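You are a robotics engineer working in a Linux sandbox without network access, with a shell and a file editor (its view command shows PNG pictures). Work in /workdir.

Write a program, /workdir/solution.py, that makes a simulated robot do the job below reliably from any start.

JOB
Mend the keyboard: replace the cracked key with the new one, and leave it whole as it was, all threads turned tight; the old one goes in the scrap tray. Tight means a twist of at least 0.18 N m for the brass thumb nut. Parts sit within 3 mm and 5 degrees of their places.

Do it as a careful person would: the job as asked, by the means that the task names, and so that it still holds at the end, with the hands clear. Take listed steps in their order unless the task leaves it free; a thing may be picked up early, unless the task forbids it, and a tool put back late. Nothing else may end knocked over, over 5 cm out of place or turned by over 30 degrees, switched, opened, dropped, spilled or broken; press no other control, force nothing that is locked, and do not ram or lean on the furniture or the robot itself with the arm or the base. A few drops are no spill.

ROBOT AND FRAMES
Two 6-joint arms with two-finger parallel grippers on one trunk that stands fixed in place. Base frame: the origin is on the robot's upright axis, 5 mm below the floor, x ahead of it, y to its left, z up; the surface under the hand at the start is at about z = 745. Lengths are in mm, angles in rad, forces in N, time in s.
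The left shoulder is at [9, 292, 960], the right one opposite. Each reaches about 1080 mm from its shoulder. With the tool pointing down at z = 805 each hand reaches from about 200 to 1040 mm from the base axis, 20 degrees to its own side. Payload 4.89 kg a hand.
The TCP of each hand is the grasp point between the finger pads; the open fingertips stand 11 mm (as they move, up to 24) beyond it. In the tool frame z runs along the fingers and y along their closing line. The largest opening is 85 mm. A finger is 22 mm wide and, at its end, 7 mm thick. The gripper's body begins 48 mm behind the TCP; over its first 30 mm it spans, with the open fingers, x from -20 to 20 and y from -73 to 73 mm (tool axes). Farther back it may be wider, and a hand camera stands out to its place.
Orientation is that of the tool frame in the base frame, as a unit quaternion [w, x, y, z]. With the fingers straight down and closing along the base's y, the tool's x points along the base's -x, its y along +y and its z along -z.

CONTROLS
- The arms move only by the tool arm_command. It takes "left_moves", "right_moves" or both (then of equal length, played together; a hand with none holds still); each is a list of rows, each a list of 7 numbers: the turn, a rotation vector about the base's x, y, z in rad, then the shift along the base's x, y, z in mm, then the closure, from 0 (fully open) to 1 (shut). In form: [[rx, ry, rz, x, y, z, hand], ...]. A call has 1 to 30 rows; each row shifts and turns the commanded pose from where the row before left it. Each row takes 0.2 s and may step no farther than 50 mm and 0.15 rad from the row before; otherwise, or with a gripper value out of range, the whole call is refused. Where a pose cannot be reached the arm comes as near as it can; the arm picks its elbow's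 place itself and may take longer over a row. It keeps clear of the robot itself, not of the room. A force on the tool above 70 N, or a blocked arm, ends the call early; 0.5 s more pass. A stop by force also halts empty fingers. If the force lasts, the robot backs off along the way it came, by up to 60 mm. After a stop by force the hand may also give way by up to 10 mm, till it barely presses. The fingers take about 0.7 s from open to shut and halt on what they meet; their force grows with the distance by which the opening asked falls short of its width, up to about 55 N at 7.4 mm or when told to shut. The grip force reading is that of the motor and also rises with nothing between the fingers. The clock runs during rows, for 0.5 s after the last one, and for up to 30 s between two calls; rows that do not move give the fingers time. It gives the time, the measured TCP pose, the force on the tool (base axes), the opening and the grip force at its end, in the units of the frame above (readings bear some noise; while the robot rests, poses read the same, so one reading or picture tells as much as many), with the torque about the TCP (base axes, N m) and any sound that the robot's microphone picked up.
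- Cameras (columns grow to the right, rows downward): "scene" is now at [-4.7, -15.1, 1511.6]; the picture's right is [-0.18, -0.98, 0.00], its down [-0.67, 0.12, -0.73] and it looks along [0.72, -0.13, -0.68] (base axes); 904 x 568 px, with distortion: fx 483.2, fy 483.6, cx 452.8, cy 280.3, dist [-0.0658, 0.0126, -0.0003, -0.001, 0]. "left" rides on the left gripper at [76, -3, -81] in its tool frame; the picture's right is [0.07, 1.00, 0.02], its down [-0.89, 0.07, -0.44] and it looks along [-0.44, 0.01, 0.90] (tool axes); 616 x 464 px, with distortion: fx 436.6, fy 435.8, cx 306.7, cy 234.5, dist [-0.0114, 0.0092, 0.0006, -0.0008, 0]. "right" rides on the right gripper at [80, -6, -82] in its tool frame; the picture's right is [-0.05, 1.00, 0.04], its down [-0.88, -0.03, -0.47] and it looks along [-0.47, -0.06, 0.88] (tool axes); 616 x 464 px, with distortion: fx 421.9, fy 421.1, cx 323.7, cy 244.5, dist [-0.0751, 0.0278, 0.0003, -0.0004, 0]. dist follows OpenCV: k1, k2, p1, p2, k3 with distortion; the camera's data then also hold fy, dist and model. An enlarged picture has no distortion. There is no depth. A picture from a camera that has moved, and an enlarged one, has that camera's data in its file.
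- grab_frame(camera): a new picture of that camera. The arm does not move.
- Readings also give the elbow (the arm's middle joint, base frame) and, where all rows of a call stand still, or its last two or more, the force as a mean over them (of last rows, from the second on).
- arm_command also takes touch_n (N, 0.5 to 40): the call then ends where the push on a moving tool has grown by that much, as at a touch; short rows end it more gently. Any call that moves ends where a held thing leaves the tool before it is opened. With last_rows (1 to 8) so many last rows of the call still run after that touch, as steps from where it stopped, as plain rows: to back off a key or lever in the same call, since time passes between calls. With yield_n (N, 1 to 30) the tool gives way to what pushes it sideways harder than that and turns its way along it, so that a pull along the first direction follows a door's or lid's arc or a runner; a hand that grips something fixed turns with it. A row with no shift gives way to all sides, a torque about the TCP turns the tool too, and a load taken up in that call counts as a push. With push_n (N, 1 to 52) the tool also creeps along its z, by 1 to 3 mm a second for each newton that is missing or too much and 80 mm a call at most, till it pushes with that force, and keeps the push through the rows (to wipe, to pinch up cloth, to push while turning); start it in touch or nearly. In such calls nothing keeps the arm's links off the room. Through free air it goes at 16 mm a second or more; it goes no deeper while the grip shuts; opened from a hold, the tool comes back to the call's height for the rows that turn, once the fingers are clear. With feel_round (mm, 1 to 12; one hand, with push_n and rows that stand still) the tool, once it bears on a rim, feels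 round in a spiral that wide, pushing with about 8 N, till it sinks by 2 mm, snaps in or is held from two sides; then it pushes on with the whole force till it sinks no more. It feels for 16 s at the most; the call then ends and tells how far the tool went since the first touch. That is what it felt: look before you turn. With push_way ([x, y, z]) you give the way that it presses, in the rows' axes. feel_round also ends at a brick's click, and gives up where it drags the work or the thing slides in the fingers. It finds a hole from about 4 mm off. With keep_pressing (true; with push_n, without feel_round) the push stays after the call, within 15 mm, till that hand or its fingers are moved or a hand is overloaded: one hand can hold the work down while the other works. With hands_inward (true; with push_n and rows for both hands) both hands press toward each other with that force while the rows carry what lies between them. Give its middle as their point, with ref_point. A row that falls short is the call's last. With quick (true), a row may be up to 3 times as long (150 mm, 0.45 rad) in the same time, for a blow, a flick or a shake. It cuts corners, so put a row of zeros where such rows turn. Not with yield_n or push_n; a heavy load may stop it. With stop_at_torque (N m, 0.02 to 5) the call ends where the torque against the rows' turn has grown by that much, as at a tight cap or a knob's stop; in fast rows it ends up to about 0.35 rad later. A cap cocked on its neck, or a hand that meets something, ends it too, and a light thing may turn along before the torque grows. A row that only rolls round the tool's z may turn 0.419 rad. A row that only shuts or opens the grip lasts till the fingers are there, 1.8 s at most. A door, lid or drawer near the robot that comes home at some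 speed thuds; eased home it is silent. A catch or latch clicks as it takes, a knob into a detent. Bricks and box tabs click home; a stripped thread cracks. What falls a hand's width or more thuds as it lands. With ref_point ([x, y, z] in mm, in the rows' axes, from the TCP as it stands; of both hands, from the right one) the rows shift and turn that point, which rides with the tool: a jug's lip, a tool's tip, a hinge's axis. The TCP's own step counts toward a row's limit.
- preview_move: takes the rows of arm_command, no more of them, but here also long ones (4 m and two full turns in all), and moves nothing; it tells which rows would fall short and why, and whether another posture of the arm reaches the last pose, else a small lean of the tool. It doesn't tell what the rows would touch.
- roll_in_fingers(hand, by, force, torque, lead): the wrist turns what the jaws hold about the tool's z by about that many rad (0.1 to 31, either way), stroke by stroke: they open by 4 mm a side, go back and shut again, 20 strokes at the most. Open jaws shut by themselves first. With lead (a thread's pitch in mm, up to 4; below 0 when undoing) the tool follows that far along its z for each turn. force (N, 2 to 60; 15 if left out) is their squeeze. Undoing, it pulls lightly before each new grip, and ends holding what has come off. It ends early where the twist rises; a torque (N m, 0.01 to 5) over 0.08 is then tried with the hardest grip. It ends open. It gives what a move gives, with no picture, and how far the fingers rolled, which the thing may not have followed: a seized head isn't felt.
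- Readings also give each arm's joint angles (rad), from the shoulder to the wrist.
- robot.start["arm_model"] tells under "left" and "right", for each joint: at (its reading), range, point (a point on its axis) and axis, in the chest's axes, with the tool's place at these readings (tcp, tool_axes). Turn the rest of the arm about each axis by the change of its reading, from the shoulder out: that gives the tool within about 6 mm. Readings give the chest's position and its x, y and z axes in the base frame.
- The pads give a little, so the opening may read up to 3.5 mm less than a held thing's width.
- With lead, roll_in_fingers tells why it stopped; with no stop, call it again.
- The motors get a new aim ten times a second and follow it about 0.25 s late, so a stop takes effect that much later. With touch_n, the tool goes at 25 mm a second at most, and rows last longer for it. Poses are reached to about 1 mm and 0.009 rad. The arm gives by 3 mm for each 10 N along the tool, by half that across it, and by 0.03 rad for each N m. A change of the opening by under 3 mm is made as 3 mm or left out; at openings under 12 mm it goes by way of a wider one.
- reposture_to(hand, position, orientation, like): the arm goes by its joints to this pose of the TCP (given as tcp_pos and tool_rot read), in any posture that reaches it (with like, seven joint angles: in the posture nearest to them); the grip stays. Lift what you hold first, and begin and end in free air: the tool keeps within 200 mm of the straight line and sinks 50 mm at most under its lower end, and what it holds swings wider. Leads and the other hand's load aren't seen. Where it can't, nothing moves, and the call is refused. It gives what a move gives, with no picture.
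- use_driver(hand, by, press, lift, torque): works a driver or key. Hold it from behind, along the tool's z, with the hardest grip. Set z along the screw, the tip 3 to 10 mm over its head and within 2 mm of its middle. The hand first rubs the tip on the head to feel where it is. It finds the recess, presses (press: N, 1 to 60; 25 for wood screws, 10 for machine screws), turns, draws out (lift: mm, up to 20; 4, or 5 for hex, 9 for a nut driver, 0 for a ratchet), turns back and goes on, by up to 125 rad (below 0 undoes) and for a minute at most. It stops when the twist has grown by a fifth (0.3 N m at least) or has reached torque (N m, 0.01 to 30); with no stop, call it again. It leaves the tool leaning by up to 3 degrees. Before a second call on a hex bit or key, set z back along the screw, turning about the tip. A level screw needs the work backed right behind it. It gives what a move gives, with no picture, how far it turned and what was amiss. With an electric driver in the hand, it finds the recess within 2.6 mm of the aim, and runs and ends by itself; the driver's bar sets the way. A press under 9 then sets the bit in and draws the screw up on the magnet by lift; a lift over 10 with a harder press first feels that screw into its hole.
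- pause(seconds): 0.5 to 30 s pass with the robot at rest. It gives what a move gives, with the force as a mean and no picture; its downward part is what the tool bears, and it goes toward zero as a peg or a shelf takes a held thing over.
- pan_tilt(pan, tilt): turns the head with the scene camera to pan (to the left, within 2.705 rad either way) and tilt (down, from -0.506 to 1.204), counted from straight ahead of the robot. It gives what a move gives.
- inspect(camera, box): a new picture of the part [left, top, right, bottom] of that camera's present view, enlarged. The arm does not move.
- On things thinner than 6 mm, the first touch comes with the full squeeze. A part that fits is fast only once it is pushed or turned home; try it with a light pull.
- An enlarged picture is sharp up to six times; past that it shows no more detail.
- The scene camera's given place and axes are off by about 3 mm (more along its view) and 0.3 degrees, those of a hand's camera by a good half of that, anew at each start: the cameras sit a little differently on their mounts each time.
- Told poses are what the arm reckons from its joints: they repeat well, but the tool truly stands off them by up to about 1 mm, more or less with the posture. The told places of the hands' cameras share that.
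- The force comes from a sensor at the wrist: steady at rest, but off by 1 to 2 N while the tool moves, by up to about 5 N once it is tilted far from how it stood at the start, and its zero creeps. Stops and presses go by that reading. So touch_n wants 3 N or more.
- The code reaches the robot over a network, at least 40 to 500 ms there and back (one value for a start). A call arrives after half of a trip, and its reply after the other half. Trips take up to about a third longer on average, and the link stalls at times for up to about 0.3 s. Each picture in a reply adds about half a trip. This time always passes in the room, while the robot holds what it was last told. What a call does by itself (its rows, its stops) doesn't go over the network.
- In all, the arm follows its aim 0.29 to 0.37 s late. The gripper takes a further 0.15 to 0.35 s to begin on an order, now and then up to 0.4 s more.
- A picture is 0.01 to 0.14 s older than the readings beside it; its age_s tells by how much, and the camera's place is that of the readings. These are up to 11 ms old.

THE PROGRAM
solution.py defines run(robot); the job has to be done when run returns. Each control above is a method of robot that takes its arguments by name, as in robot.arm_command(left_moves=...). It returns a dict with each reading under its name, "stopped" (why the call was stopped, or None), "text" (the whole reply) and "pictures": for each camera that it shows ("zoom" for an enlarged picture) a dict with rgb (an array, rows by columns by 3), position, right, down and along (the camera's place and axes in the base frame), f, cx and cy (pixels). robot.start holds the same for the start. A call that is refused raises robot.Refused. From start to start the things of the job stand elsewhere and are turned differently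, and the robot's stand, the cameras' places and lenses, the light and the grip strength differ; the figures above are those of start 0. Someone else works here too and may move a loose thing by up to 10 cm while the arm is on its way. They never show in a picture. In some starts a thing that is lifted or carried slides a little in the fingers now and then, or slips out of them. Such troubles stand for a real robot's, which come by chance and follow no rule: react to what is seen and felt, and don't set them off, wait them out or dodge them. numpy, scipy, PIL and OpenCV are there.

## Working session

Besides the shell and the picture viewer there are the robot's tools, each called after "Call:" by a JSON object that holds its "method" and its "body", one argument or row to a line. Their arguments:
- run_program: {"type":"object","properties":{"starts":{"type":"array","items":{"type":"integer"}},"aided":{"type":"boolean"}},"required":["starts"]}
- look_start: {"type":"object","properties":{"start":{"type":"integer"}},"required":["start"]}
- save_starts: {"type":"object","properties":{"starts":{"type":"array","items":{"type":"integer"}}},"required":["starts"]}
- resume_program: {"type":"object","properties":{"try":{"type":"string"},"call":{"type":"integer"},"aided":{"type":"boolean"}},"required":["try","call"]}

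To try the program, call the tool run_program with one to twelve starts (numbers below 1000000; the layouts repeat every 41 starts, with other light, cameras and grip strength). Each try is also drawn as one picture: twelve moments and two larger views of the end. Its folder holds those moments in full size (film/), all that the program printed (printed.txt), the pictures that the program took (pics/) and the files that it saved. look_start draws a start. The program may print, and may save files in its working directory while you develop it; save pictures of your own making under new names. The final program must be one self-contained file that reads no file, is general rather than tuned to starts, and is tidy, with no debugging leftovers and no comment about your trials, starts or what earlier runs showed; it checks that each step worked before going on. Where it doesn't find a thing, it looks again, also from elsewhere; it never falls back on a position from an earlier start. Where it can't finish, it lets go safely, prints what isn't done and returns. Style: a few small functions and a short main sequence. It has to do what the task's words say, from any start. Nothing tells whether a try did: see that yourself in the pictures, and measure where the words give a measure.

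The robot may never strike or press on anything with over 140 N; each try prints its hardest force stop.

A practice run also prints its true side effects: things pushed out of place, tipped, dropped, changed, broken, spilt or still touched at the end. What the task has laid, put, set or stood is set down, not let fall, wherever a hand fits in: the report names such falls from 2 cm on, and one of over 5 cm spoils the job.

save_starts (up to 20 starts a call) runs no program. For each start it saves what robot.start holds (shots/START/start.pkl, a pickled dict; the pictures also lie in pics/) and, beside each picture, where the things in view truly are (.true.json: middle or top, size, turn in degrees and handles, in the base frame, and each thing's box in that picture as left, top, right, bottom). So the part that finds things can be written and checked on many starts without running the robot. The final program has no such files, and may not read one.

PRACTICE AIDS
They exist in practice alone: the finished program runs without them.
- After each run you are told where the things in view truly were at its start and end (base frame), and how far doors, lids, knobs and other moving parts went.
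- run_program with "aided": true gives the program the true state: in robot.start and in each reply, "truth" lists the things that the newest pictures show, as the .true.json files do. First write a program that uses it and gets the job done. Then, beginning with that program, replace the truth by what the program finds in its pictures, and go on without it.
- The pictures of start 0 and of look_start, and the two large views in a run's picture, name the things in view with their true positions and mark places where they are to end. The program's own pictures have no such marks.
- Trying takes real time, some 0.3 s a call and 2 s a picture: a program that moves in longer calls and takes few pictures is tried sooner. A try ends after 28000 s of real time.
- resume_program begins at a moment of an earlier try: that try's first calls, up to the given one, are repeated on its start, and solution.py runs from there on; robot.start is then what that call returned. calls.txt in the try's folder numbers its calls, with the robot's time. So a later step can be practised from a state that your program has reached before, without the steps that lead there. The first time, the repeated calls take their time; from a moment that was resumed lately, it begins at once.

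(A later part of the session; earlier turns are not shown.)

View /tmp/a.png

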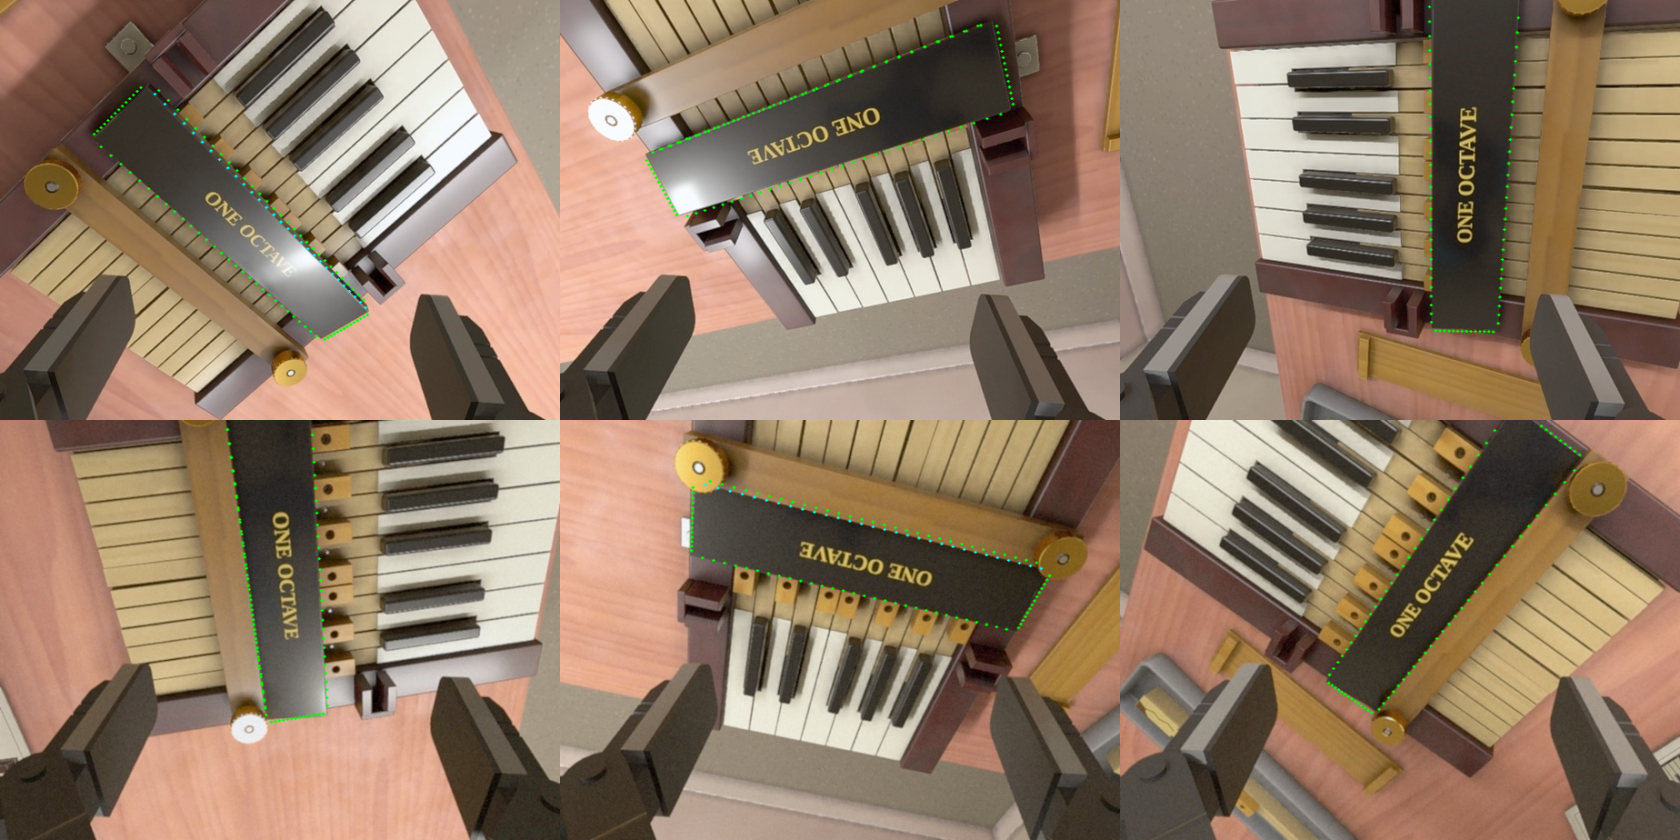

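```bash
cd /workdir && wc -l src/* && cat build.sh && cat src/00_head* src/10_shapes*
```

```text
   72 src/00_head.py
  143 src/10_shapes.py
   84 src/20_see.py
   88 src/25_fit.py
   38 src/26_search.py
  125 src/30_arm.py
  580 src/40_bench.py
   48 src/50_main.py
 1178 total
#!/bin/bash
cd /workdir
if [ "$1" = final ]; then cat src/*.py | grep -v '#dev$' > solution.py; else cat src/*.py dev/spy.py $1 > solution.py; fi
python3 -c "import solution" && wc -l solution.py
"""Replace the cracked D key of the one-octave keyboard.

The name board, the thumb nuts and the stop rail come off and wait on the table, the
cracked key goes to the scrap tray, the new key onto its pins, and all goes back on.
Things are found by matching the edges of simple solid models to the pictures.
Poses are 4 x 4 matrices in the base frame; lengths are in mm, angles in rad.
"""
from collections import namedtuple
from contextlib import suppress
from functools import cache
from itertools import product, repeat

import cv2
import numpy as np
from numpy.linalg import inv, norm
from scipy.ndimage import maximum_filter1d
from scipy.spatial.transform import Rotation

PI = np.pi
UP = np.array([0.0, 0.0, 1.0])


class Trouble(Exception):
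    """A step did not work."""


# ---------------------------------------------------------------- poses

def shift(x=0.0, y=0.0, z=0.0):
    pose = np.eye(4)
    pose[:3, 3] = x, y, z
    return pose


def turn(x=0.0, y=0.0, z=0.0):
    pose = np.eye(4)
    pose[:3, :3] = cv2.Rodrigues(np.array([x, y, z], float))[0]
    return pose


def scaled(pose, scale):
    return shift(*(scale - 1) * place(pose)) @ pose


def place(pose):
    return pose[:3, 3]


def heading(pose):
    return np.arctan2(pose[1, 0], pose[0, 0])


def carry(pose, points):
    return np.asarray(points) @ pose[:3, :3].T + place(pose)


def step_between(a, b):
    """The turn and the shift, in base axes, that lead from pose a to pose b."""
    return np.r_[Rotation.from_matrix(b[:3, :3] @ a[:3, :3].T).as_rotvec(), place(b) - place(a)]


def unit(vectors):
    return vectors / (norm(vectors, axis=-1, keepdims=True) + 1e-12)


def wrap(angle):
    return (angle + PI) % (2 * PI) - PI


DOWN = turn(y=PI)


# ---------------------------------------------------------------- shapes

BLACK, CASE, BROWN, GREY, WOOD, WHITE = -2.0, -1.5, -0.2, 0.0, 0.4, 1.5   # rough lightness


def box(x0, x1, y0, y1, z0, z1, tone):
    return np.array([[x0, y0], [x1, y0], [x1, y1], [x0, y1]], float), z0, z1, tone


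def bar(x, half, y0, y1, z0, z1, tone):
    return box(x - half, x + half, y0, y1, z0, z1, tone)


def disc(x, y, radius, z0, z1, tone):
    angles = np.arange(20) * PI / 10
    return np.c_[x + radius * np.cos(angles), y + radius * np.sin(angles)], z0, z1, tone


def hole(x, y, radius, z=0):
    return disc(x, y, radius, z - 0.5, z + 0.02, BLACK)


class Shape:
    """A union of upright convex prisms (outline, foot, top, tone), turned by `roll`, with points along its edges."""

    def __init__(self, prisms, spacing=4, roll=np.eye(4)):
        self.prisms, self.roll, self.solids, rows = prisms, roll, [], []
        for outline, z0, z1, tone in prisms:
            foot, top = (carry(roll, np.insert(outline, 2, z, axis=1)) for z in (z0, z1))
            sides, axis = np.roll(foot, -1, axis=0) - foot, roll[:3, 2]
            normals = np.vstack([unit(np.cross(sides, axis)), axis, -axis])
            self.solids.append((normals, (np.vstack([foot, top]) @ normals.T).max(0), tone))
            for corner, side in zip([*foot, *top, *foot], [*sides, *sides, *top - foot]):
                count = 0 if norm(side[:2]) < 0.6 else 1 if norm(side) < 4 else int(np.ceil(8 * norm(side) ** 0.5 / spacing))
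                rows += [[*corner + side * (k + 1) / (count + 1), *unit(side)] for k in range(count)]
        self.points, self.tangents = np.hsplit(np.array(rows), 2)
        self.corners = np.array(list(product(*zip(self.points.min(0), self.points.max(0)))))

    def cast(self, eye, points, up=UP):
        """For rays from the eye through the points: the first hit (1 at the point) and its lightness."""
        rays = points - eye
        depth, light = np.full(len(rays), np.inf), np.full(len(rays), np.nan)
        for normals, offsets, tone in self.solids:
            slope = normals @ rays.T + 1e-9
            crossing = (offsets - normals @ eye)[:, None] / slope
            entries = np.where(slope < 0, crossing, 0)
            entry = entries.max(0)
            hit = (entry < np.where(slope > 0, crossing, np.inf).min(0)) & (entry < depth)
            depth[hit] = entry[hit]
            light[hit] = tone + 0.3 * ((normals @ up)[entries.argmax(0)[hit]] - 1)
        return depth, light

    def touches(self, points, margin):
        near = points[np.all((points > self.corners[0] - margin) & (points < self.corners[-1] + margin), axis=1)]
        return len(near) and any(np.all(near @ normals.T < offsets + margin, axis=1).any() for normals, offsets, _ in self.solids)


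def moved(shape, pose):
    return [(carry(pose, np.c_[outline, 0 * outline[:, 0]])[:, :2], z0 + pose[2, 3], z1 + pose[2, 3], tone)
            for outline, z0, z1, tone in shape.prisms]


def rolled(shape, before, after, **angle):
    """The shape turned over about a point that lies so far below its top, before and after."""
    return Shape(shape.prisms, roll=shift(z=-after) @ turn(**angle) @ shift(z=before))


def fingertip(width):
    """How far the fingertips stand beyond the TCP at this opening."""
    return np.sqrt(57 ** 2 - (width / 2 - 5) ** 2) - 32.6


@cache
def fingers(width):
    tip, half = fingertip(width), width / 2
    links = [(12, half - 0.5, half + 8, 0, 40), (14, half, half + 20, 33, 46), (20, half - 2, half + 33, 45, 68),
             (20, 0, half / 2 + 48, 68, 90), (38, 0, 68, 90, 130)]
    return Shape([box(-x, x, *sorted([side * y0, side * y1]), tip - back, tip - front, BLACK)
                  for (x, y0, y1, front, back), side in product(links, (-1, 1))], spacing=12)


# Points that fill the room taken by the wrist and the hand's camera, in the tool's frame.
WRIST = np.array(list(product(np.linspace(-65, 100, 12), np.linspace(-40, 40, 6), np.linspace(-200, -80, 7))))

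# Parts at their nominal size: x runs along the part, the origin is on its top.
KEY = Shape([box(-112, 140.2, -6.4, 6.4, -30, -12, WOOD), box(-112, -34, -6.4, 6.4, -13.5, -11.9, WHITE),
             box(-159.8, -112, -11.1, 11.1, -30, -12, WOOD), box(-159.8, -112, -11.1, 11.1, -13.5, -11.9, WHITE),
             box(-13.8, 13.8, -6.4, 6.4, -12, 0, BROWN), hole(0, 0, 2.8)])
RAIL = Shape([box(-112.5, 112.5, -12, 12, -12, 0, BROWN), hole(-99.6, 0, 3.7), hole(99.6, 0, 3.7)])
BOARD = Shape([box(-106.5, 106.5, -4, 4, -45, 0, BLACK)])
NUT = Shape([disc(0, 0, 12.2, -10, 0, BROWN), disc(0, 0, 7.3, -14, -10, GREY), hole(0, 0, 3.1), hole(0, 0, 3.1, -13.52)])
TRAY = Shape([box(-168, 168, -43, 43, -25, 0, GREY)])

# The ways a part can lie, upright first: its width between the fingers, how deep they go,
# their holds (x and pitch), the turn after which it looks the same, and the weight of a match with it.
Face = namedtuple("Face", "shape width depth holds period favour", defaults=[1])
ROUND = 0.01
MIDDLE = [(0, pitch) for pitch in np.linspace(-0.45, 0.45, 7)]
OFF_MIDDLE = [(x, 0) for x in (-80, -40, 40, 80)]
FAR_OFF = [(way * x, way * pitch) for way, (x, pitch) in product((-1, 1), [(25, 0.45), (40, 0.6), (70, 0.7)])]
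BY_WALL = [(0, 0), (-4, -0.2), (4, 0.2)]
ASLANT = [(0, pitch) for pitch in (-0.3, -0.15, 0.15, 0.3)]
PAST_PINS = [(np.copysign(min(14.5, 22 - 40 * abs(pitch)), pitch + 0.01), pitch) for _, pitch in MIDDLE]
KEY_SIDES = [Face(rolled(KEY, 21, 6.4, x=angle), 18, 12, OFF_MIDDLE, 2 * PI) for angle in (-PI / 2, PI / 2)]
OLD_KEY_FACES = [Face(KEY, 12.8, 11, PAST_PINS, 2 * PI), *KEY_SIDES]
NEW_KEY_FACES = [Face(KEY, 12.8, 13, MIDDLE, 2 * PI), *KEY_SIDES]
BOARD_FACES = [Face(BOARD, 8, 26, MIDDLE + FAR_OFF, PI),
               *(Face(rolled(BOARD, 22.5, 4, x=angle), 45, 7, OFF_MIDDLE, PI) for angle in (-PI / 2, PI / 2))]
NUT_FACES = [Face(NUT, 24, 12, BY_WALL + ASLANT, ROUND, favour=0.85),
             Face(rolled(NUT, 5, 12, y=PI / 2), 24, 20, BY_WALL + [(0, PI / 4)], 2 * PI),
             Face(rolled(NUT, 5, 5, y=PI), 24, 9, BY_WALL + [(-5, PI / 4)], ROUND)]
RAIL_FACES = [Face(RAIL, 24, 11, MIDDLE + FAR_OFF, PI), Face(rolled(RAIL, 6, 12, x=PI / 2), 12, 16, OFF_MIDDLE, PI)]
TRAY_FACES = [Face(TRAY, 0, 0, [], PI)]

# The ways a part may have slid in the fingers or be stuck over its seat.
SLIDES = [shift(x, 0, z) for x, z in product((0, -4, 4), (0, -4))] + [shift(z=5), shift(z=10)]
TILTS = [shift(z=z) @ turn(y=way * z / 100) for z, way in product((5, 10), (-1, 1))]

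# The keyboard's frame: x from C to B, y to the back, the origin in the middle of the stop rail.
KEY_SEAT = shift(-46.9, -65.7, 0) @ turn(z=PI / 2)
RAIL_SEAT = shift(0, 0, 6)
BOARD_SEAT = shift(0, -93.5, 39)
NUT_SEATS = shift(-99.6, 0, 20), shift(99.6, 0, 20)
PERCHES = {KEY: [(-35, 45), (35, 45)], BOARD: [(0, 45), (0, -200)], RAIL: [(0, 45), (0, -200)],
           NUT: list(product((-98, 98), (-200, -45, 45)))}
TABLE_LEVEL = -59.8
HEADS = 23.45 * np.arange(-3, 4)
NATURALS = -75.05, -46.9, -18.85, -5.15, 21.6, 48.35, 75.05
SHARPS = -60.8, -32.7, 8.35, 35.05, 61.7
CHEEKS = Shape([bar(x, 15, -230, 81.3, -50, -6, CASE) for x in (-98.25, 98.25)]
               + [bar(x, 13.4, -105, -81.5, -6, 15, CASE) for x in (-99.1, 99.1)])
BODY = Shape(CHEEKS.prisms
             + [disc(x, 0, 3, -6, 19.5, GREY) for x in (-99.6, 99.6)]
             + [bar(x, 11.1, -225.5, -177.5, -30, -12, WHITE) for x in HEADS]
             + [bar(x, 6.3, -177.5, -99.5, -30, -12, WHITE) for x in NATURALS]
             + [bar(0, 83, -225, 74, -50, -15, CASE), bar(0, 81.4, -99.5, 74.5, -30, -12, WOOD)]
             + [bar(x, 4.7, -174, -101.8, -15, 0, BLACK) for x in SHARPS]
             + [bar(x, 6.3, -79.5, -51.9, -12, 0, BROWN) for x in NATURALS]
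             + [hole(x, -65.7, 2.8) for x in NATURALS], spacing=6)
KEYBOARD = Shape(BODY.prisms + moved(RAIL, RAIL_SEAT) + moved(BOARD, BOARD_SEAT)
                 + [moved(NUT, seat)[0] for seat in NUT_SEATS], spacing=6)
```

```bash
cd /workdir && cat src/40_bench*
```

```text
# ---------------------------------------------------------------- the bench

class Part:
    """A loose thing: where it is, where it belongs, which face it lies on and the ways to hold it."""

    def __init__(self, name, faces, scale, seat=np.eye(4), entry=0, spare=False):
        self.name, self.faces, self.scale, self.spare = name, faces, scale, spare
        self.kind, self.seat, self.entry = faces[0].shape, scaled(seat, scale), scale * entry
        self.turns = [turn(z=yaw) for yaw in np.arange(0, 2 * PI, PI / 2 if self.kind is NUT else PI)]
        self.upsets = SLIDES if self.kind is NUT else SLIDES + TILTS
        self.pose, self.known, self.grip, self.hold = None, False, None, None
        self.screwed, self.tight = self.kind is NUT, self.kind is not NUT
        self.lie_on(0)

    def lie_on(self, face):
        self.face, (self.shape, width, depth, holds, self.period, self.favour) = face, self.faces[face]
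        self.width, self.depth, self.corners = (self.scale * size for size in (width, depth, self.shape.corners))
        self.height = -self.corners[0, 2]
        self.grips = [turn(z=spin) @ tool_at([x, 0, 11 * abs(pitch) - self.depth], yaw, [0, pitch, 0]) @ shift(z=-fingertip(self.width))
                      for spin in np.arange(0, PI, max(self.period, PI / 4)) for (x, pitch), yaw in product(holds, (0, PI))]

    def next_face(self):
        """The face that comes next on the way to upright, and its frame in that of the present one."""
        face = self.face - 1 if self.kind is NUT else 0
        return face, scaled(self.shape.roll @ inv(self.faces[face].shape.roll), self.scale)

    def turned_like(self, pose, model):
        """Of the poses that look like this one, that which is turned most like the model."""
        change = 0 if model is None else wrap(heading(model) - heading(pose))
        return pose @ turn(z=self.period * round(change / self.period))

    def gap(self, pose, frame, corners):
        """Seen from above, how far the part's middle line would be from the box with these corners in that frame."""
        points = carry(inv(frame) @ pose, np.linspace(self.corners[0], self.corners[-1], 15) * [1, 0, 0])
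        return np.maximum(corners[0] - points, points - corners[-1])[:, :2].max(1).min()


class Bench:
    """The keyboard, its parts and the arms that work on them."""

    def __init__(self, robot):
        self.robot, self.arms, self.parts = robot, [Arm(robot, side) for side in ("left", "right")], []
        self.scene = self.overview = self.keyboard = self.seen = self.scale = None
        self.blocked = []

    def add(self, name, faces, **details):
        part = Part(name, faces, self.scale, **details)
        if not part.spare:
            part.pose, part.known = self.keyboard @ part.seat, True
        self.parts.append(part)
        return part

    def at(self, x, y, z):
        return self.keyboard @ shift(*self.scale * np.array([x, y, z]))

    # -- getting to know the bench

    def find_keyboard(self):
        """Look for the keyboard with the scene camera, turning the head if need be."""
        for arm in self.arms:
            arm.move(shift(z=arm.rest[2, 3] - arm.tool[2, 3]) @ arm.tool)
            arm.move(arm.rest)
        for pan in None, 0, 0.5, -0.5:
            if pan is not None:
                self.robot.pan_tilt(pan=pan, tilt=0.85)
            self.scene = Camera(self.robot, "scene")
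            self.overview = self.scene.look()
            guesses = search([self.overview], KEYBOARD, shift(680, 0, 745 - TABLE_LEVEL), 400, np.arange(0.92, 1.13, 0.04), 4)
            pose, scale, quality = best_fit([self.overview], KEYBOARD, guesses, [5, 5, 0, 0, 0, 0.05, 0.05], WIDE)
            log('scene keyboard', place(pose), heading(pose), scale, quality)  #dev
            if quality > 0.4:
                self.keyboard, self.scale = pose, scale
                return
        raise Trouble("the keyboard was not found")

    def keyboard_in(self, view):
        """Where the keyboard seems to be in one view."""
        found = search([view], KEYBOARD, self.keyboard, 30, [self.scale], 2, 3)
        guesses = [(pose @ shift(y=y), scale) for (pose, scale), y in product(found, (0, -5, 5, -10, 10))]
        return best_fit([view], KEYBOARD, guesses, [3, 3, 5, 0, 0, 0.02])[0]

    def calibrate_hand(self, arm, scale_freedom):
        """Find how the hand's camera truly sits by viewing the keyboard. Returns the keyboard's pose and scale."""
        point, freedom = place(self.at(0, -70, 0)), [9, 9, 9, 0, 0, 0.05, scale_freedom]
        views = self.survey(arm, point, [(-2.4, 360, 0), (0.8, 360, 0)])
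        poses = [self.keyboard_in(view) for view in views]
        if not poses:
            raise Trouble("the keyboard is out of reach")
        offset = (place(poses[-1]) - place(poses[0])) / 2
        correction, sight = shift(*offset @ views[0].eye[:3, :3]), place(poses[0]) - place(views[0].eye)
        views += self.survey(arm, point, [(2.4, 170, 0), (0, 230, -0.45), (0, 230, 0.45), (-0.8, 170, 0)])
        for view in views:
            view.eye = view.eye @ correction
        guesses = [(shift(*offset + k * sight) @ poses[0], (1 + k) * self.scale) for k in {-scale_freedom, 0, scale_freedom}]
        pose, scale, _ = best_fit(views, KEYBOARD, guesses, freedom, (4, 3, 2))
        pose, scale, quality = fit(views, KEYBOARD, pose, scale, freedom + [1] * 3 + [0.001] * 3, np.geomspace(4, 1, 10))
        log('calibrate', arm.side, len(views), place(pose), heading(pose), scale, quality, mils(np.eye(4), inv(camera_pose(views[0].picture)) @ views[0].eye))  #dev
        keep('cal', views, KEYBOARD, pose, scale)  #dev
        arm.camera.error = inv(camera_pose(views[0].picture)) @ views[0].eye
        if quality < 0.35:
            raise Trouble("the keyboard was not recognised")
        if yellowed_key(views, pose, scale) != "D":
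            raise Trouble("the cracked key is not the D key")
        return pose, scale

    def calibrate(self):
        """Measure the keyboard, and make the three cameras agree on it."""
        near, far = self.arms_by_distance(place(self.keyboard))
        self.keyboard, self.scale = self.calibrate_hand(near, 0.025)
        self.calibrate_hand(far, 0)
        self.rest()
        view = self.scene.look(carry(self.keyboard, KEYBOARD.corners))
        view.eye = shift(*place(self.keyboard) - place(self.keyboard_in(view))) @ view.eye
        if fit([view], KEYBOARD, self.keyboard, self.scale, [0] * 7 + [1, 1, 1.5] + [0.001] * 3)[2] < 0.3:
            raise Trouble("the cameras do not agree on the keyboard")
        self.scene.error = inv(camera_pose(view.picture)) @ view.eye
        log('scene error', mils(np.eye(4), self.scene.error))  #dev
        keep('cal', [view], KEYBOARD, self.keyboard, self.scale)  #dev
        return True

    # -- moving about

    def clearance(self, arm, tool, load=None):
        """How far the arm and its load stay from the leaflet stand behind the keyboard; below 0 if out of reach."""
        links = arm.links(tool)
        if links is None:
            return -np.inf
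        points = links if load is None else np.vstack([links, carry(tool, load)])
        x, y, z = carry(inv(self.at(0, 0, TABLE_LEVEL)), points).T
        gaps = np.max([abs(x) - 340, z - 290, 100 + 0.43 * z - 0.9 * y, y - 390], axis=0)
        return np.min(gaps - 45 * (np.arange(len(points)) < len(links)))

    def hover(self, tool, load=None):
        """The tool's pose raised so that its load, or the fingers, pass over the keyboard."""
        lowest = tool[2, 3] - 42 if load is None else carry(tool, load)[:, 2].min()
        return shift(z=max(self.at(0, 0, 32)[2, 3] - lowest, 0)) @ tool

    def travel(self, arm, goal):
        """Go to the goal, over the leaflet stand where it is in the way, with the other arm at rest."""
        if goal is not arm.rest:
            self.rest(but=arm)
        load = arm.load and carry(arm.load.hold, arm.load.corners)
        line = arm.path(self.hover(arm.tool, load), goal)
        lifts = [next((z for z in range(0, 300, 20) if self.clearance(arm, shift(z=z) @ pose, load) > 0), 0) for pose in line]
        stops = [arm.tool] + [shift(z=z) @ pose for z, pose in zip(maximum_filter1d(lifts, 3), line)] + [goal]
        legs = [arm.path(a, b, 20 if arm.load else 40)[1:] for a, b in zip(stops, stops[1:]) if not np.allclose(a, b)]
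        stopped = arm.follow(sum(legs, [arm.tool]))
        log('travel', arm.side, place(goal), 'lift', max(lifts), 'miss', mils(goal, arm.tool), stopped)  #dev
        if stopped or norm(place(arm.tool) - place(goal)) > 15:
            raise Trouble(f"the {arm.side} arm's way was blocked")

    def rest(self, but=None):
        for arm in self.arms:
            if arm is not but and norm(place(arm.tool) - place(arm.rest)) > 20:
                self.travel(arm, arm.rest)

    def others(self, part):
        return [other for other in self.parts if other is not part and other.known]

    def is_free(self, part, points, margin):
        """Whether the points keep the margin from the keyboard and the other parts."""
        things = [(BODY, self.keyboard)] + [(other.shape, other.pose) for other in self.others(part) if other.kind is not TRAY]
        return not any(shape.touches(carry(inv(pose), points) / self.scale, margin) for shape, pose in things)

    def effort(self, arm, part, grip, pose):
        """How awkward it is for the arm to hold the part at the pose; infinite if it can't."""
        tool, load = pose @ grip, carry(inv(grip), part.corners)
        room = min(self.clearance(arm, tool), self.clearance(arm, shift(z=25) @ self.hover(tool, load)))
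        lean, home = norm(lean_and_yaw(tool)[0]), self.is_home(part, pose)
        offset, on_stud = norm(carry(grip, fingertip(part.width) * UP)[:2]), home and part.kind is NUT
        if room < -35 or lean > 1 or (on_stud and (offset > 1 or abs(arm.roll(tool)) > 2.4)):
            return np.inf
        hand = carry(tool, np.vstack([fingers(round(part.width + 8)).points, WRIST])) + 2 * UP
        short = next((z for z in (0, part.depth - 4) if home or self.is_free(part, hand + z * UP, 2)), np.inf)
        slant = lean * (20 if on_stud else 1) + 6 * max(-tool[2, 0] - 0.45, 0)
        return (max(20 - room, 0) + max(-20 * room, 0) + 50 * slant + 8 * short
                + 25 * offset / part.corners.max() + 0.02 * norm(place(tool) - arm.base) + abs(arm.roll(tool)))

    def stance(self, arm, part, grip):
        """The part's pose once it is gripped: level, but a key close to the keyboard tipped away from it."""
        tips = (0, -0.2, 0.2, -0.4, 0.4) if part.kind is KEY and not self.is_home(part, part.pose) else (0,)
        middle, roll = shift(z=-part.depth / 2), 0 if part.face else np.arcsin(part.pose[2, 1])
        return min((part.pose @ middle @ turn(x=tip - roll) @ inv(middle) for tip in tips),
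                   key=lambda pose: self.effort(arm, part, grip, pose))

    def plan(self, part, goals, arms):
        """The easiest arm, grip and pose for taking the part to a goal, or first to a stopover if no grip serves for both ends."""
        def rate(poses):
            return np.transpose([(self.effort(arm, part, grip, pose), arm.roll(pose @ grip)) for (arm, grip), pose in zip(holds, poses)])

        def legs(a, ends):
            return [a[0] + b[0] + 3 * abs(a[1] - b[1]) for b in ends]

        holds = list(product(arms, part.grips))
        start, ends = rate(self.stance(arm, part, grip) for arm, grip in holds), [rate(repeat(goal)) for goal in goals]
        efforts = legs(start, ends)
        stops = self.stopovers(part) if np.min(efforts, initial=np.inf) > 140 else []
        for stop in map(rate, map(repeat, stops)):
            efforts.append(legs(start, [stop])[0] + np.min(legs(stop, ends), initial=np.inf))
        if np.all(np.isinf(efforts)):
            raise Trouble(f"the {part.name} or its place is out of reach")
        pose, hold = divmod(np.argmin(efforts), len(holds))
        return *holds[hold], (goals + stops)[pose]

    # -- looking

    def survey(self, arm, point, stations):
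        """Views of the point from the stations (roll of the wrist, distance, sideways lean) that the arm reaches."""
        views, bearing = [], arm.bearing(tool_at(point, 0))
        for roll, distance, sideways in stations:
            tools = [tool_at(point, bearing + roll, carry(turn(z=bearing), [sideways, -outward, 0]))
                     @ shift(0.35 * distance - 78, 0, 81 - 0.94 * distance) for outward in np.arange(0, 0.8, 0.1)]
            tool = next((tool for tool in tools if self.clearance(arm, tool) > 0), None)
            if tool is not None:
                self.travel(arm, tool)
                arm.open(85)
                views.append(arm.camera.look())
        return views

    def arms_by_distance(self, point):
        return sorted(self.arms, key=lambda arm: norm(arm.base - point))

    def close_views(self, part, point):
        """Views of the point from several sides, by the nearest hand that can take them."""
        for arm in self.arms_by_distance(point):
            views = self.survey(arm, point, [(roll, 220 + 0.6 * part.corners.max(), 0) for roll in (-1.9, 0, 1.9)])
            if len(views) > 1:
                return views
        return []

    def may_be(self, part, views, pose):
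        """Whether what is at the pose can be the part: not its twin, not inside something or afloat, and with its marks."""
        middle, points = carry(pose, [part.corners.mean(0)]), carry(pose, self.scale * part.shape.points)
        x, y, z = carry(inv(self.keyboard), middle[0]) / self.scale
        home, over = self.is_home(part, pose), abs(x) < 110 and -225 < y < 75
        if over and z < (-22 if home else -10) or not (home or self.is_free(part, middle, 0)):
            return False
        if any(twin.kind is part.kind and part.gap(pose, twin.pose, twin.corners) < 0 for twin in self.others(part)):
            return False
        if part.kind is NUT and not home:
            return self.is_free(part, points, -3) and (z < -30 or not self.is_free(part, points - 10 * UP, 0))
        if over and self.is_free(part, points, 12):
            return False
        if part.kind is BOARD and part.face:
            return reads_along(views, pose, self.scale) == (part.face == 1)
        low, high = (0.18, np.inf) if part.spare else (-0.2, 0.02)
        return part.shape is not KEY or low < front_tint(views, pose, self.scale) < high

    def floors(self, part, point):
        """Planes near the point on which the part may lie: the table, and after a fall the keyboard or a slope off it."""
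        x, y, _ = carry(inv(self.keyboard), point) / self.scale
        fell = part.pose is not None and abs(x) < 240
        levels = [TABLE_LEVEL + 3, -30, -12, 0, 14] if fell else [TABLE_LEVEL + 3]
        slopes = np.copysign([0.3, 0.45], x) if fell and part.kind is not NUT else []
        return ([self.at(x, y, z) for z in levels]
                + [self.at(np.copysign(113, x), y, -6) @ turn(y=slope) @ shift(np.copysign(50, x)) for slope in slopes])
< truncated lines 257-297 >
...e_views(part, point), point, 125)
            if 0.27 < quality <= 0.35:
                quality, face, pose = self.spot(part, self.close_views(part, place(pose)), place(pose), 40)
            if quality > 0.35:
                part.lie_on(face)
                part.pose, part.known = part.turned_like(pose, self.keyboard if part.period == ROUND else pose), True
                return
        raise Trouble(f"the {part.name} was not found")

    def look(self, arm, part):
        """Views of the part by the hand's camera and by the scene camera, both tied to the keyboard."""
        hand, scene = arm.camera.look(), self.scene.look(carry(part.pose, part.corners), arm)
        self.seen = fit([hand], BODY, self.keyboard, self.scale, [1, 1, 0.5, 0, 0, 0.003], FINE[1:])[0]
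        fit([scene], BODY, self.seen, self.scale, [0] * 7 + [1.5, 1.5], FINE[1:])
        log('look', mils(np.eye(4), inv(self.keyboard @ part.seat) @ self.seen @ part.seat), place(inv(camera_pose(scene.picture) @ self.scene.error) @ scene.eye))  #dev
        keep('seat', [hand, scene], BODY, self.seen, self.scale, self.keyboard)  #dev
        return [hand, scene]

    def confirm(self, views, part, freedom, upsets=(shift(),)):
        """Correct the part's pose by both views, or else by the hand's alone; it counts as lost if it isn't there."""
        for chosen in views, views[:1]:
            pose, _, quality = best_fit(chosen, part.shape, [(part.pose @ upset, self.scale) for upset in upsets], freedom)
            log('confirm', len(chosen), part.name, round(quality, 2), 'moved', mils(np.eye(4), inv(part.pose) @ pose), error(part, pose))  #dev
            keep('conf', chosen, part.shape, pose, self.scale, part.pose)  #dev
            part.known = quality > 0.27
            if part.known:
                part.pose = pose
                return
        raise Trouble(f"the {part.name} is not where it was")

    def is_bare(self, part, spot):
        """Whether the table showed one even colour round the spot where the part would lie."""
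        foot = np.dstack(np.meshgrid(np.linspace(-1, 1, 30) * (part.corners.max() + 10), np.arange(-20, 21, 5), 0))
        patch = sample(self.overview.image, self.overview.pixels(carry(spot, foot)))
        return np.percentile(norm(patch - np.median(patch, axis=(0, 1)), axis=2), 95) < 0.45

    def parking(self, part, tilt=np.eye(4)):
        """Poses for the part on free places of the table beside the keyboard; the nearest are kept for the nuts."""
        columns = (-180, -210) if part.kind is NUT else np.arange(-240, -400, -50) - abs(part.shape.corners).max()
        spots = [self.at(x, y, TABLE_LEVEL) for y, x in product(range(-175, 25, 28), columns)]
        spots = [spot for spot in spots if all(part.gap(spot, other.pose, other.corners) > 36 for other in self.others(part))]
        spots = [spot for spot in spots if all(part.gap(spot, *box) > 20 for box in self.blocked)]
        spots = [spot for spot in spots if self.is_bare(part, spot)] or spots
        return [spot @ about @ shift(z=-carry(tilt, part.corners)[:, 2].min()) @ tilt for spot, about in product(spots, part.turns)]

    # -- handling

    def is_home(self, part, pose):
        return norm(place(inv(self.keyboard @ part.seat) @ pose)[:2]) < 5

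    def opening(self, part):
        """How wide to open for the part: a key's neighbours leave the fingers little room."""
        return part.width + (max(15.3 * self.scale - 12, 3.2) if part.shape is KEY and self.is_home(part, part.pose) else 8)

    def stroke(self, arm, nut, way, steps):
        """Bring the open hand to the start of a stroke about the nut's stud. Returns the stroke's poses."""
        tools = [nut.pose @ turn(z=way * angle) @ nut.grip for angle in np.linspace(0.5, -0.5, steps + 1)]
        arm.open(self.opening(nut))
        arm.settle(tools[0])
        return tools

    def spin(self, arm, nut, way, torque):
        """Run the nut on (1) or off (-1): an upright hand rolls it, a slanting one swings round the stud."""
        if norm(lean_and_yaw(nut.grip)[0]) < 0.01:
            return arm.roll_nut(way, torque)
        for _ in range(45):
            tools = self.stroke(arm, nut, way, 7)
            arm.open(0)
            if arm.follow(tools, stop_at_torque=torque):
                break
            log('stroke', arm.tool[2, 3], arm.width, arm.twist, arm.force)  #dev
            nut.pose[2, 3] = np.clip(nut.pose[2, 3] - way / (2 * PI), *(self.seen @ nut.seat)[2, 3] + np.array([1, 6]))

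    def tighten(self, arm, nut):
        """Turn the seated nut on in small steps. Returns the greatest twist (N m) that it bore,
        as a mean over ten steps, since single readings jitter under a hard grip."""
        tools, twists, borne = self.stroke(arm, nut, 1, 50), [], 0
        zero = arm.twist
        arm.open(0)
        for step in zip(tools, tools[1:]):
            if borne > 0.38 or arm.follow(step):
                break
            twists.append(arm.twist - zero)
            borne = max(borne, sum(twists[-10:]) / 10)
        log('tighten', borne, np.round(100 * np.array(twists)).astype(int).tolist(), arm.width)  #dev
        print(f"The {nut.name} bore a twist of {borne:.2f} N m.")
        return borne

    def take(self, arm, part, grip):
        """Grip the part, unscrew it if need be, and lift it."""
        self.travel(arm, self.hover(self.stance(arm, part, grip) @ grip))
        arm.open(self.opening(part))
        leeway = ([0.35, 0.35, 3], [shift(), shift(z=5)]) if part.screwed else ([3, 3, 0.7, 0, 0, 0.02],)
        self.confirm(self.look(arm, part), part, *leeway)
        tool = self.stance(arm, part, grip) @ grip
        arm.settle(self.hover(tool))
        if arm.lower(tool, gently=8, force=5) > part.depth - 3:
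            part.known = False
            raise Trouble(f"the fingers met something over the {part.name}")
        part.grip, part.hold = grip, inv(shift(z=arm.tool[2, 3] - tool[2, 3]) @ grip)
        if part.screwed:
            part.tight = False
            self.spin(arm, part, -1, torque=0.6)
        arm.open(0)
        log('grip', part.name, arm.width, part.width)  #dev
        if abs(arm.width - part.width) > 4:
            part.known = False
            raise Trouble(f"the fingers missed the {part.name}")
        if part.screwed:
            arm.move(shift(z=3) @ arm.tool, stride=0.4)
        arm.load, part.screwed = part, False
        if arm.move(self.hover(arm.tool, carry(part.hold, part.corners)), stride=5, touch_n=15):
            arm.load, part.screwed = None, part.shape is NUT
            raise Trouble(f"the {part.name} is stuck")

    def carry_over(self, arm, goal):
        part = arm.load
        self.travel(arm, self.hover(goal @ inv(part.hold), carry(part.hold, part.corners)))
        part.pose = arm.tool @ part.hold

    def release(self, arm, part):
        """Let go, draw back, and see where the part has come to lie."""
        arm.load = None
        arm.open(self.opening(part))
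        arm.move(self.hover(arm.tool), stride=12)
        upsets = part.upsets if self.is_home(part, part.pose) else [shift()]
        self.confirm(self.look(arm, part), part, [3, 3, 2, 0.02, 0.02, 0.02], upsets)

    def lay(self, arm, goal):
        """Set the held part down; a place where that fails is not tried again."""
        part = arm.load
        self.blocked.append((goal, part.corners))
        self.carry_over(arm, goal)
        if arm.lower(shift(z=-10) @ goal @ inv(part.hold), gently=25) > 28:
            raise Trouble(f"something is in the way of the {part.name}")
        self.blocked.pop()
        part.pose = goal
        self.release(arm, part)

    def insert(self, arm, goal):
        """Bring the held part down over its pins, stud or slots.
        The last tries aim to either side along the part, where the pictures tell least."""
        part = arm.load
        slack = 10.5 * self.scale if part.shape is NUT else 7
        for aside in 0, 0, -3, 3:
            self.carry_over(arm, goal)
            self.confirm(self.look(arm, part), part, [2, 0.7, 3, 0.003, 0.05, 0.005], part.upsets)
            part.hold = inv(arm.tool) @ part.pose
            tool = self.seen @ inv(self.keyboard) @ goal @ shift(aside) @ inv(part.hold)
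            arm.settle(self.hover(tool, carry(part.hold, part.corners)))
            log('aligned', mils(tool, arm.tool), error(part, arm.tool @ part.hold, True))  #dev
            for radius in 0, 1.5, 2, 2.5:
                if radius and part.shape is NUT:
                    arm.send(np.zeros((5, 6)), push_n=5, feel_round=3)
                elif radius:
                    arm.wiggle(radius)
                if arm.lower(shift(z=tool[2, 3] - 4 - arm.tool[2, 3]) @ arm.tool, part.entry + 8, 6 if radius else 4) < 4 + slack:
                    part.pose = goal
                    return
        raise Trouble(f"the {part.name} does not go into its place")

    def screw_on(self, arm, nut):
        """Grip the nut anew, deep and true to its stud, and turn it tight."""
        arm.load, nut.screwed = None, True
        arm.open(self.opening(nut))
        seated = self.seen @ inv(self.keyboard) @ nut.pose
        nut.pose = seated @ shift(z=6)
        arm.settle(nut.pose @ nut.grip)
        self.spin(arm, nut, 1, torque=0.25)
        nut.pose = seated @ shift(z=1.5)
        nut.tight = any(self.tighten(arm, nut) > enough for enough in (0.3, 0.25, 0.2))
        nut.pose = seated

    def mount(self, arm, goal):
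        part = arm.load
        self.insert(arm, goal)
        if part.shape is NUT:
            self.screw_on(arm, part)
        self.release(arm, part)
        log('mounted', part.name, mils(np.eye(4), inv(self.seen @ part.seat) @ part.pose))  #dev

    def let_go(self):
        """Lay down what the hands hold and lift them clear."""
        for arm in self.arms:
            if arm.load:
                part = arm.load
                self.lay(arm, min(self.stopovers(part), key=lambda spot: self.effort(arm, part, inv(part.hold), spot)))
            elif self.parts and self.hover(arm.tool)[2, 3] > arm.tool[2, 3] + 5:
                arm.open(arm.width + 5 * (arm.closure == 1))
                arm.move(self.hover(arm.tool), stride=12)

    def withdraw(self):
        """Move the hands clear; a part that can't be laid in a free place is set down where it is."""
        with suppress(Trouble):
            self.let_go()
        for arm in self.arms:
            with suppress(Trouble):
                if arm.load:
                    arm.lower(shift(z=-400) @ arm.tool, gently=0)
                    self.release(arm, arm.load)
        with suppress(Trouble):
            self.rest()

    def stopovers(self, part):
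        """Places to lay the part down on its way, on the table or on the keyboard's cheeks."""
        perches = [self.at(x, y, -6) @ shift(z=part.height) for x, y in PERCHES.get(part.shape, [])]
        return self.parking(part) + [spot @ about for spot, about in product(perches, part.turns)]

    def bring(self, part, goals, finish, arms=None):
        """Take the part to one of the goals and finish there, or lay it down on the way."""
        arm, grip, pose = self.plan(part, goals, arms or self.arms)
        log('== bring', part.name, arm.side, 'lean', lean_and_yaw(pose @ grip)[0], 'at', place(grip), 'to', place(inv(self.keyboard) @ pose))  #dev
        self.take(arm, part, grip)
        if any(pose is goal for goal in goals):
            finish(arm, pose)
        else:
            self.lay(arm, pose)

    def swing_over(self, nut):
        """Turn a fallen nut a quarter towards upright by swinging the hand."""
        def lay_turned(arm, goal):
            nut.hold = nut.hold @ frame
            nut.lie_on(face)
            self.lay(arm, goal @ frame)

        face, frame = nut.next_face()
        self.bring(nut, self.parking(nut, inv(frame))[::5], lay_turned)

    def hand_over(self, part):
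        """Right a fallen key, rail or board: one hand holds it up, and the other takes it by its top."""
        def pass_on(_, goal):
            self.carry_over(giver, goal)
            part.pose, part.hold = part.pose @ frame, part.hold @ frame
            part.lie_on(face)
            grip = min(part.grips, key=lambda grip: self.effort(taker, part, grip, part.pose))
            taker.open(part.width + 20)
            taker.move(part.pose @ grip @ shift(z=-100))
            taker.move(part.pose @ grip, stride=5, touch_n=5)
            taker.open(0)
            if abs(taker.width - part.width) > 4:
                taker.open(part.width + 20)
                raise Trouble(f"the {taker.side} hand missed the {part.name}")
            giver.load, taker.load, part.hold = None, part, inv(grip)
            giver.open(giver.width + 12)
            giver.move(giver.tool @ shift(z=-100), stride=12)

        face, frame = part.next_face()
        giver, taker = self.arms_by_distance(place(part.pose))
        meeting = shift(480, 0, self.at(0, 0, 260)[2, 3]) @ turn(z=0.6) @ turn(x=np.sign(giver.base[1]) * PI / 4)
        goals = [meeting @ about @ inv(frame) for about in part.turns]
        self.bring(part, [goal for goal in goals if goal[2, 2] > 0], pass_on, [giver])

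    # -- the steps of the job: each tells whether it is done, and works towards that if it isn't

    def take_off(self, part):
        done = part.gap(part.pose, self.keyboard, self.scale * BODY.corners) > 0
        return done or self.bring(part, self.parking(part), self.lay)

    def put_on(self, part):
        if part.face:
            return self.swing_over(part) if part.kind is NUT else self.hand_over(part)
        miss = step_between(np.eye(4), inv(self.seen @ part.seat) @ part.pose)
        angles = [0.08, 0.08, PI] if part.shape is NUT else [0.08, 0.04, 0.04]
        done = np.all(abs(miss) < [*angles, 2.5, 2.5, 3.5]) and part.tight
        turns = part.turns if part.shape is NUT else [np.eye(4)]
        return done or self.bring(part, [self.keyboard @ part.seat @ about for about in turns], self.mount)

    def scrap(self, part, tray):
        def is_inside():
            corners = carry(inv(tray.pose) @ part.pose, part.corners)
            return np.all(abs(corners[:, :2]) < tray.corners[-1, :2]) and corners[:, 2].mean() < 0

        def lay_in_tray(arm, goal):
            inside = inv(tray.pose) @ goal
            self.carry_over(arm, goal)
            self.confirm(self.look(arm, tray), tray, [3, 3, 0.5, 0, 0, 0.02])
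            tray.known = False         # it gets a closer look once the hand is empty,
            self.lay(arm, tray.pose @ inside)
            part.known = is_inside()   # and so does the key if it seems to have missed

        return is_inside() or self.bring(part, [tray.pose @ about @ shift(10 * self.scale, y, part.height - 22 * self.scale)
                                                for about, y in product(part.turns, (-8, 8))], lay_in_tray)
```

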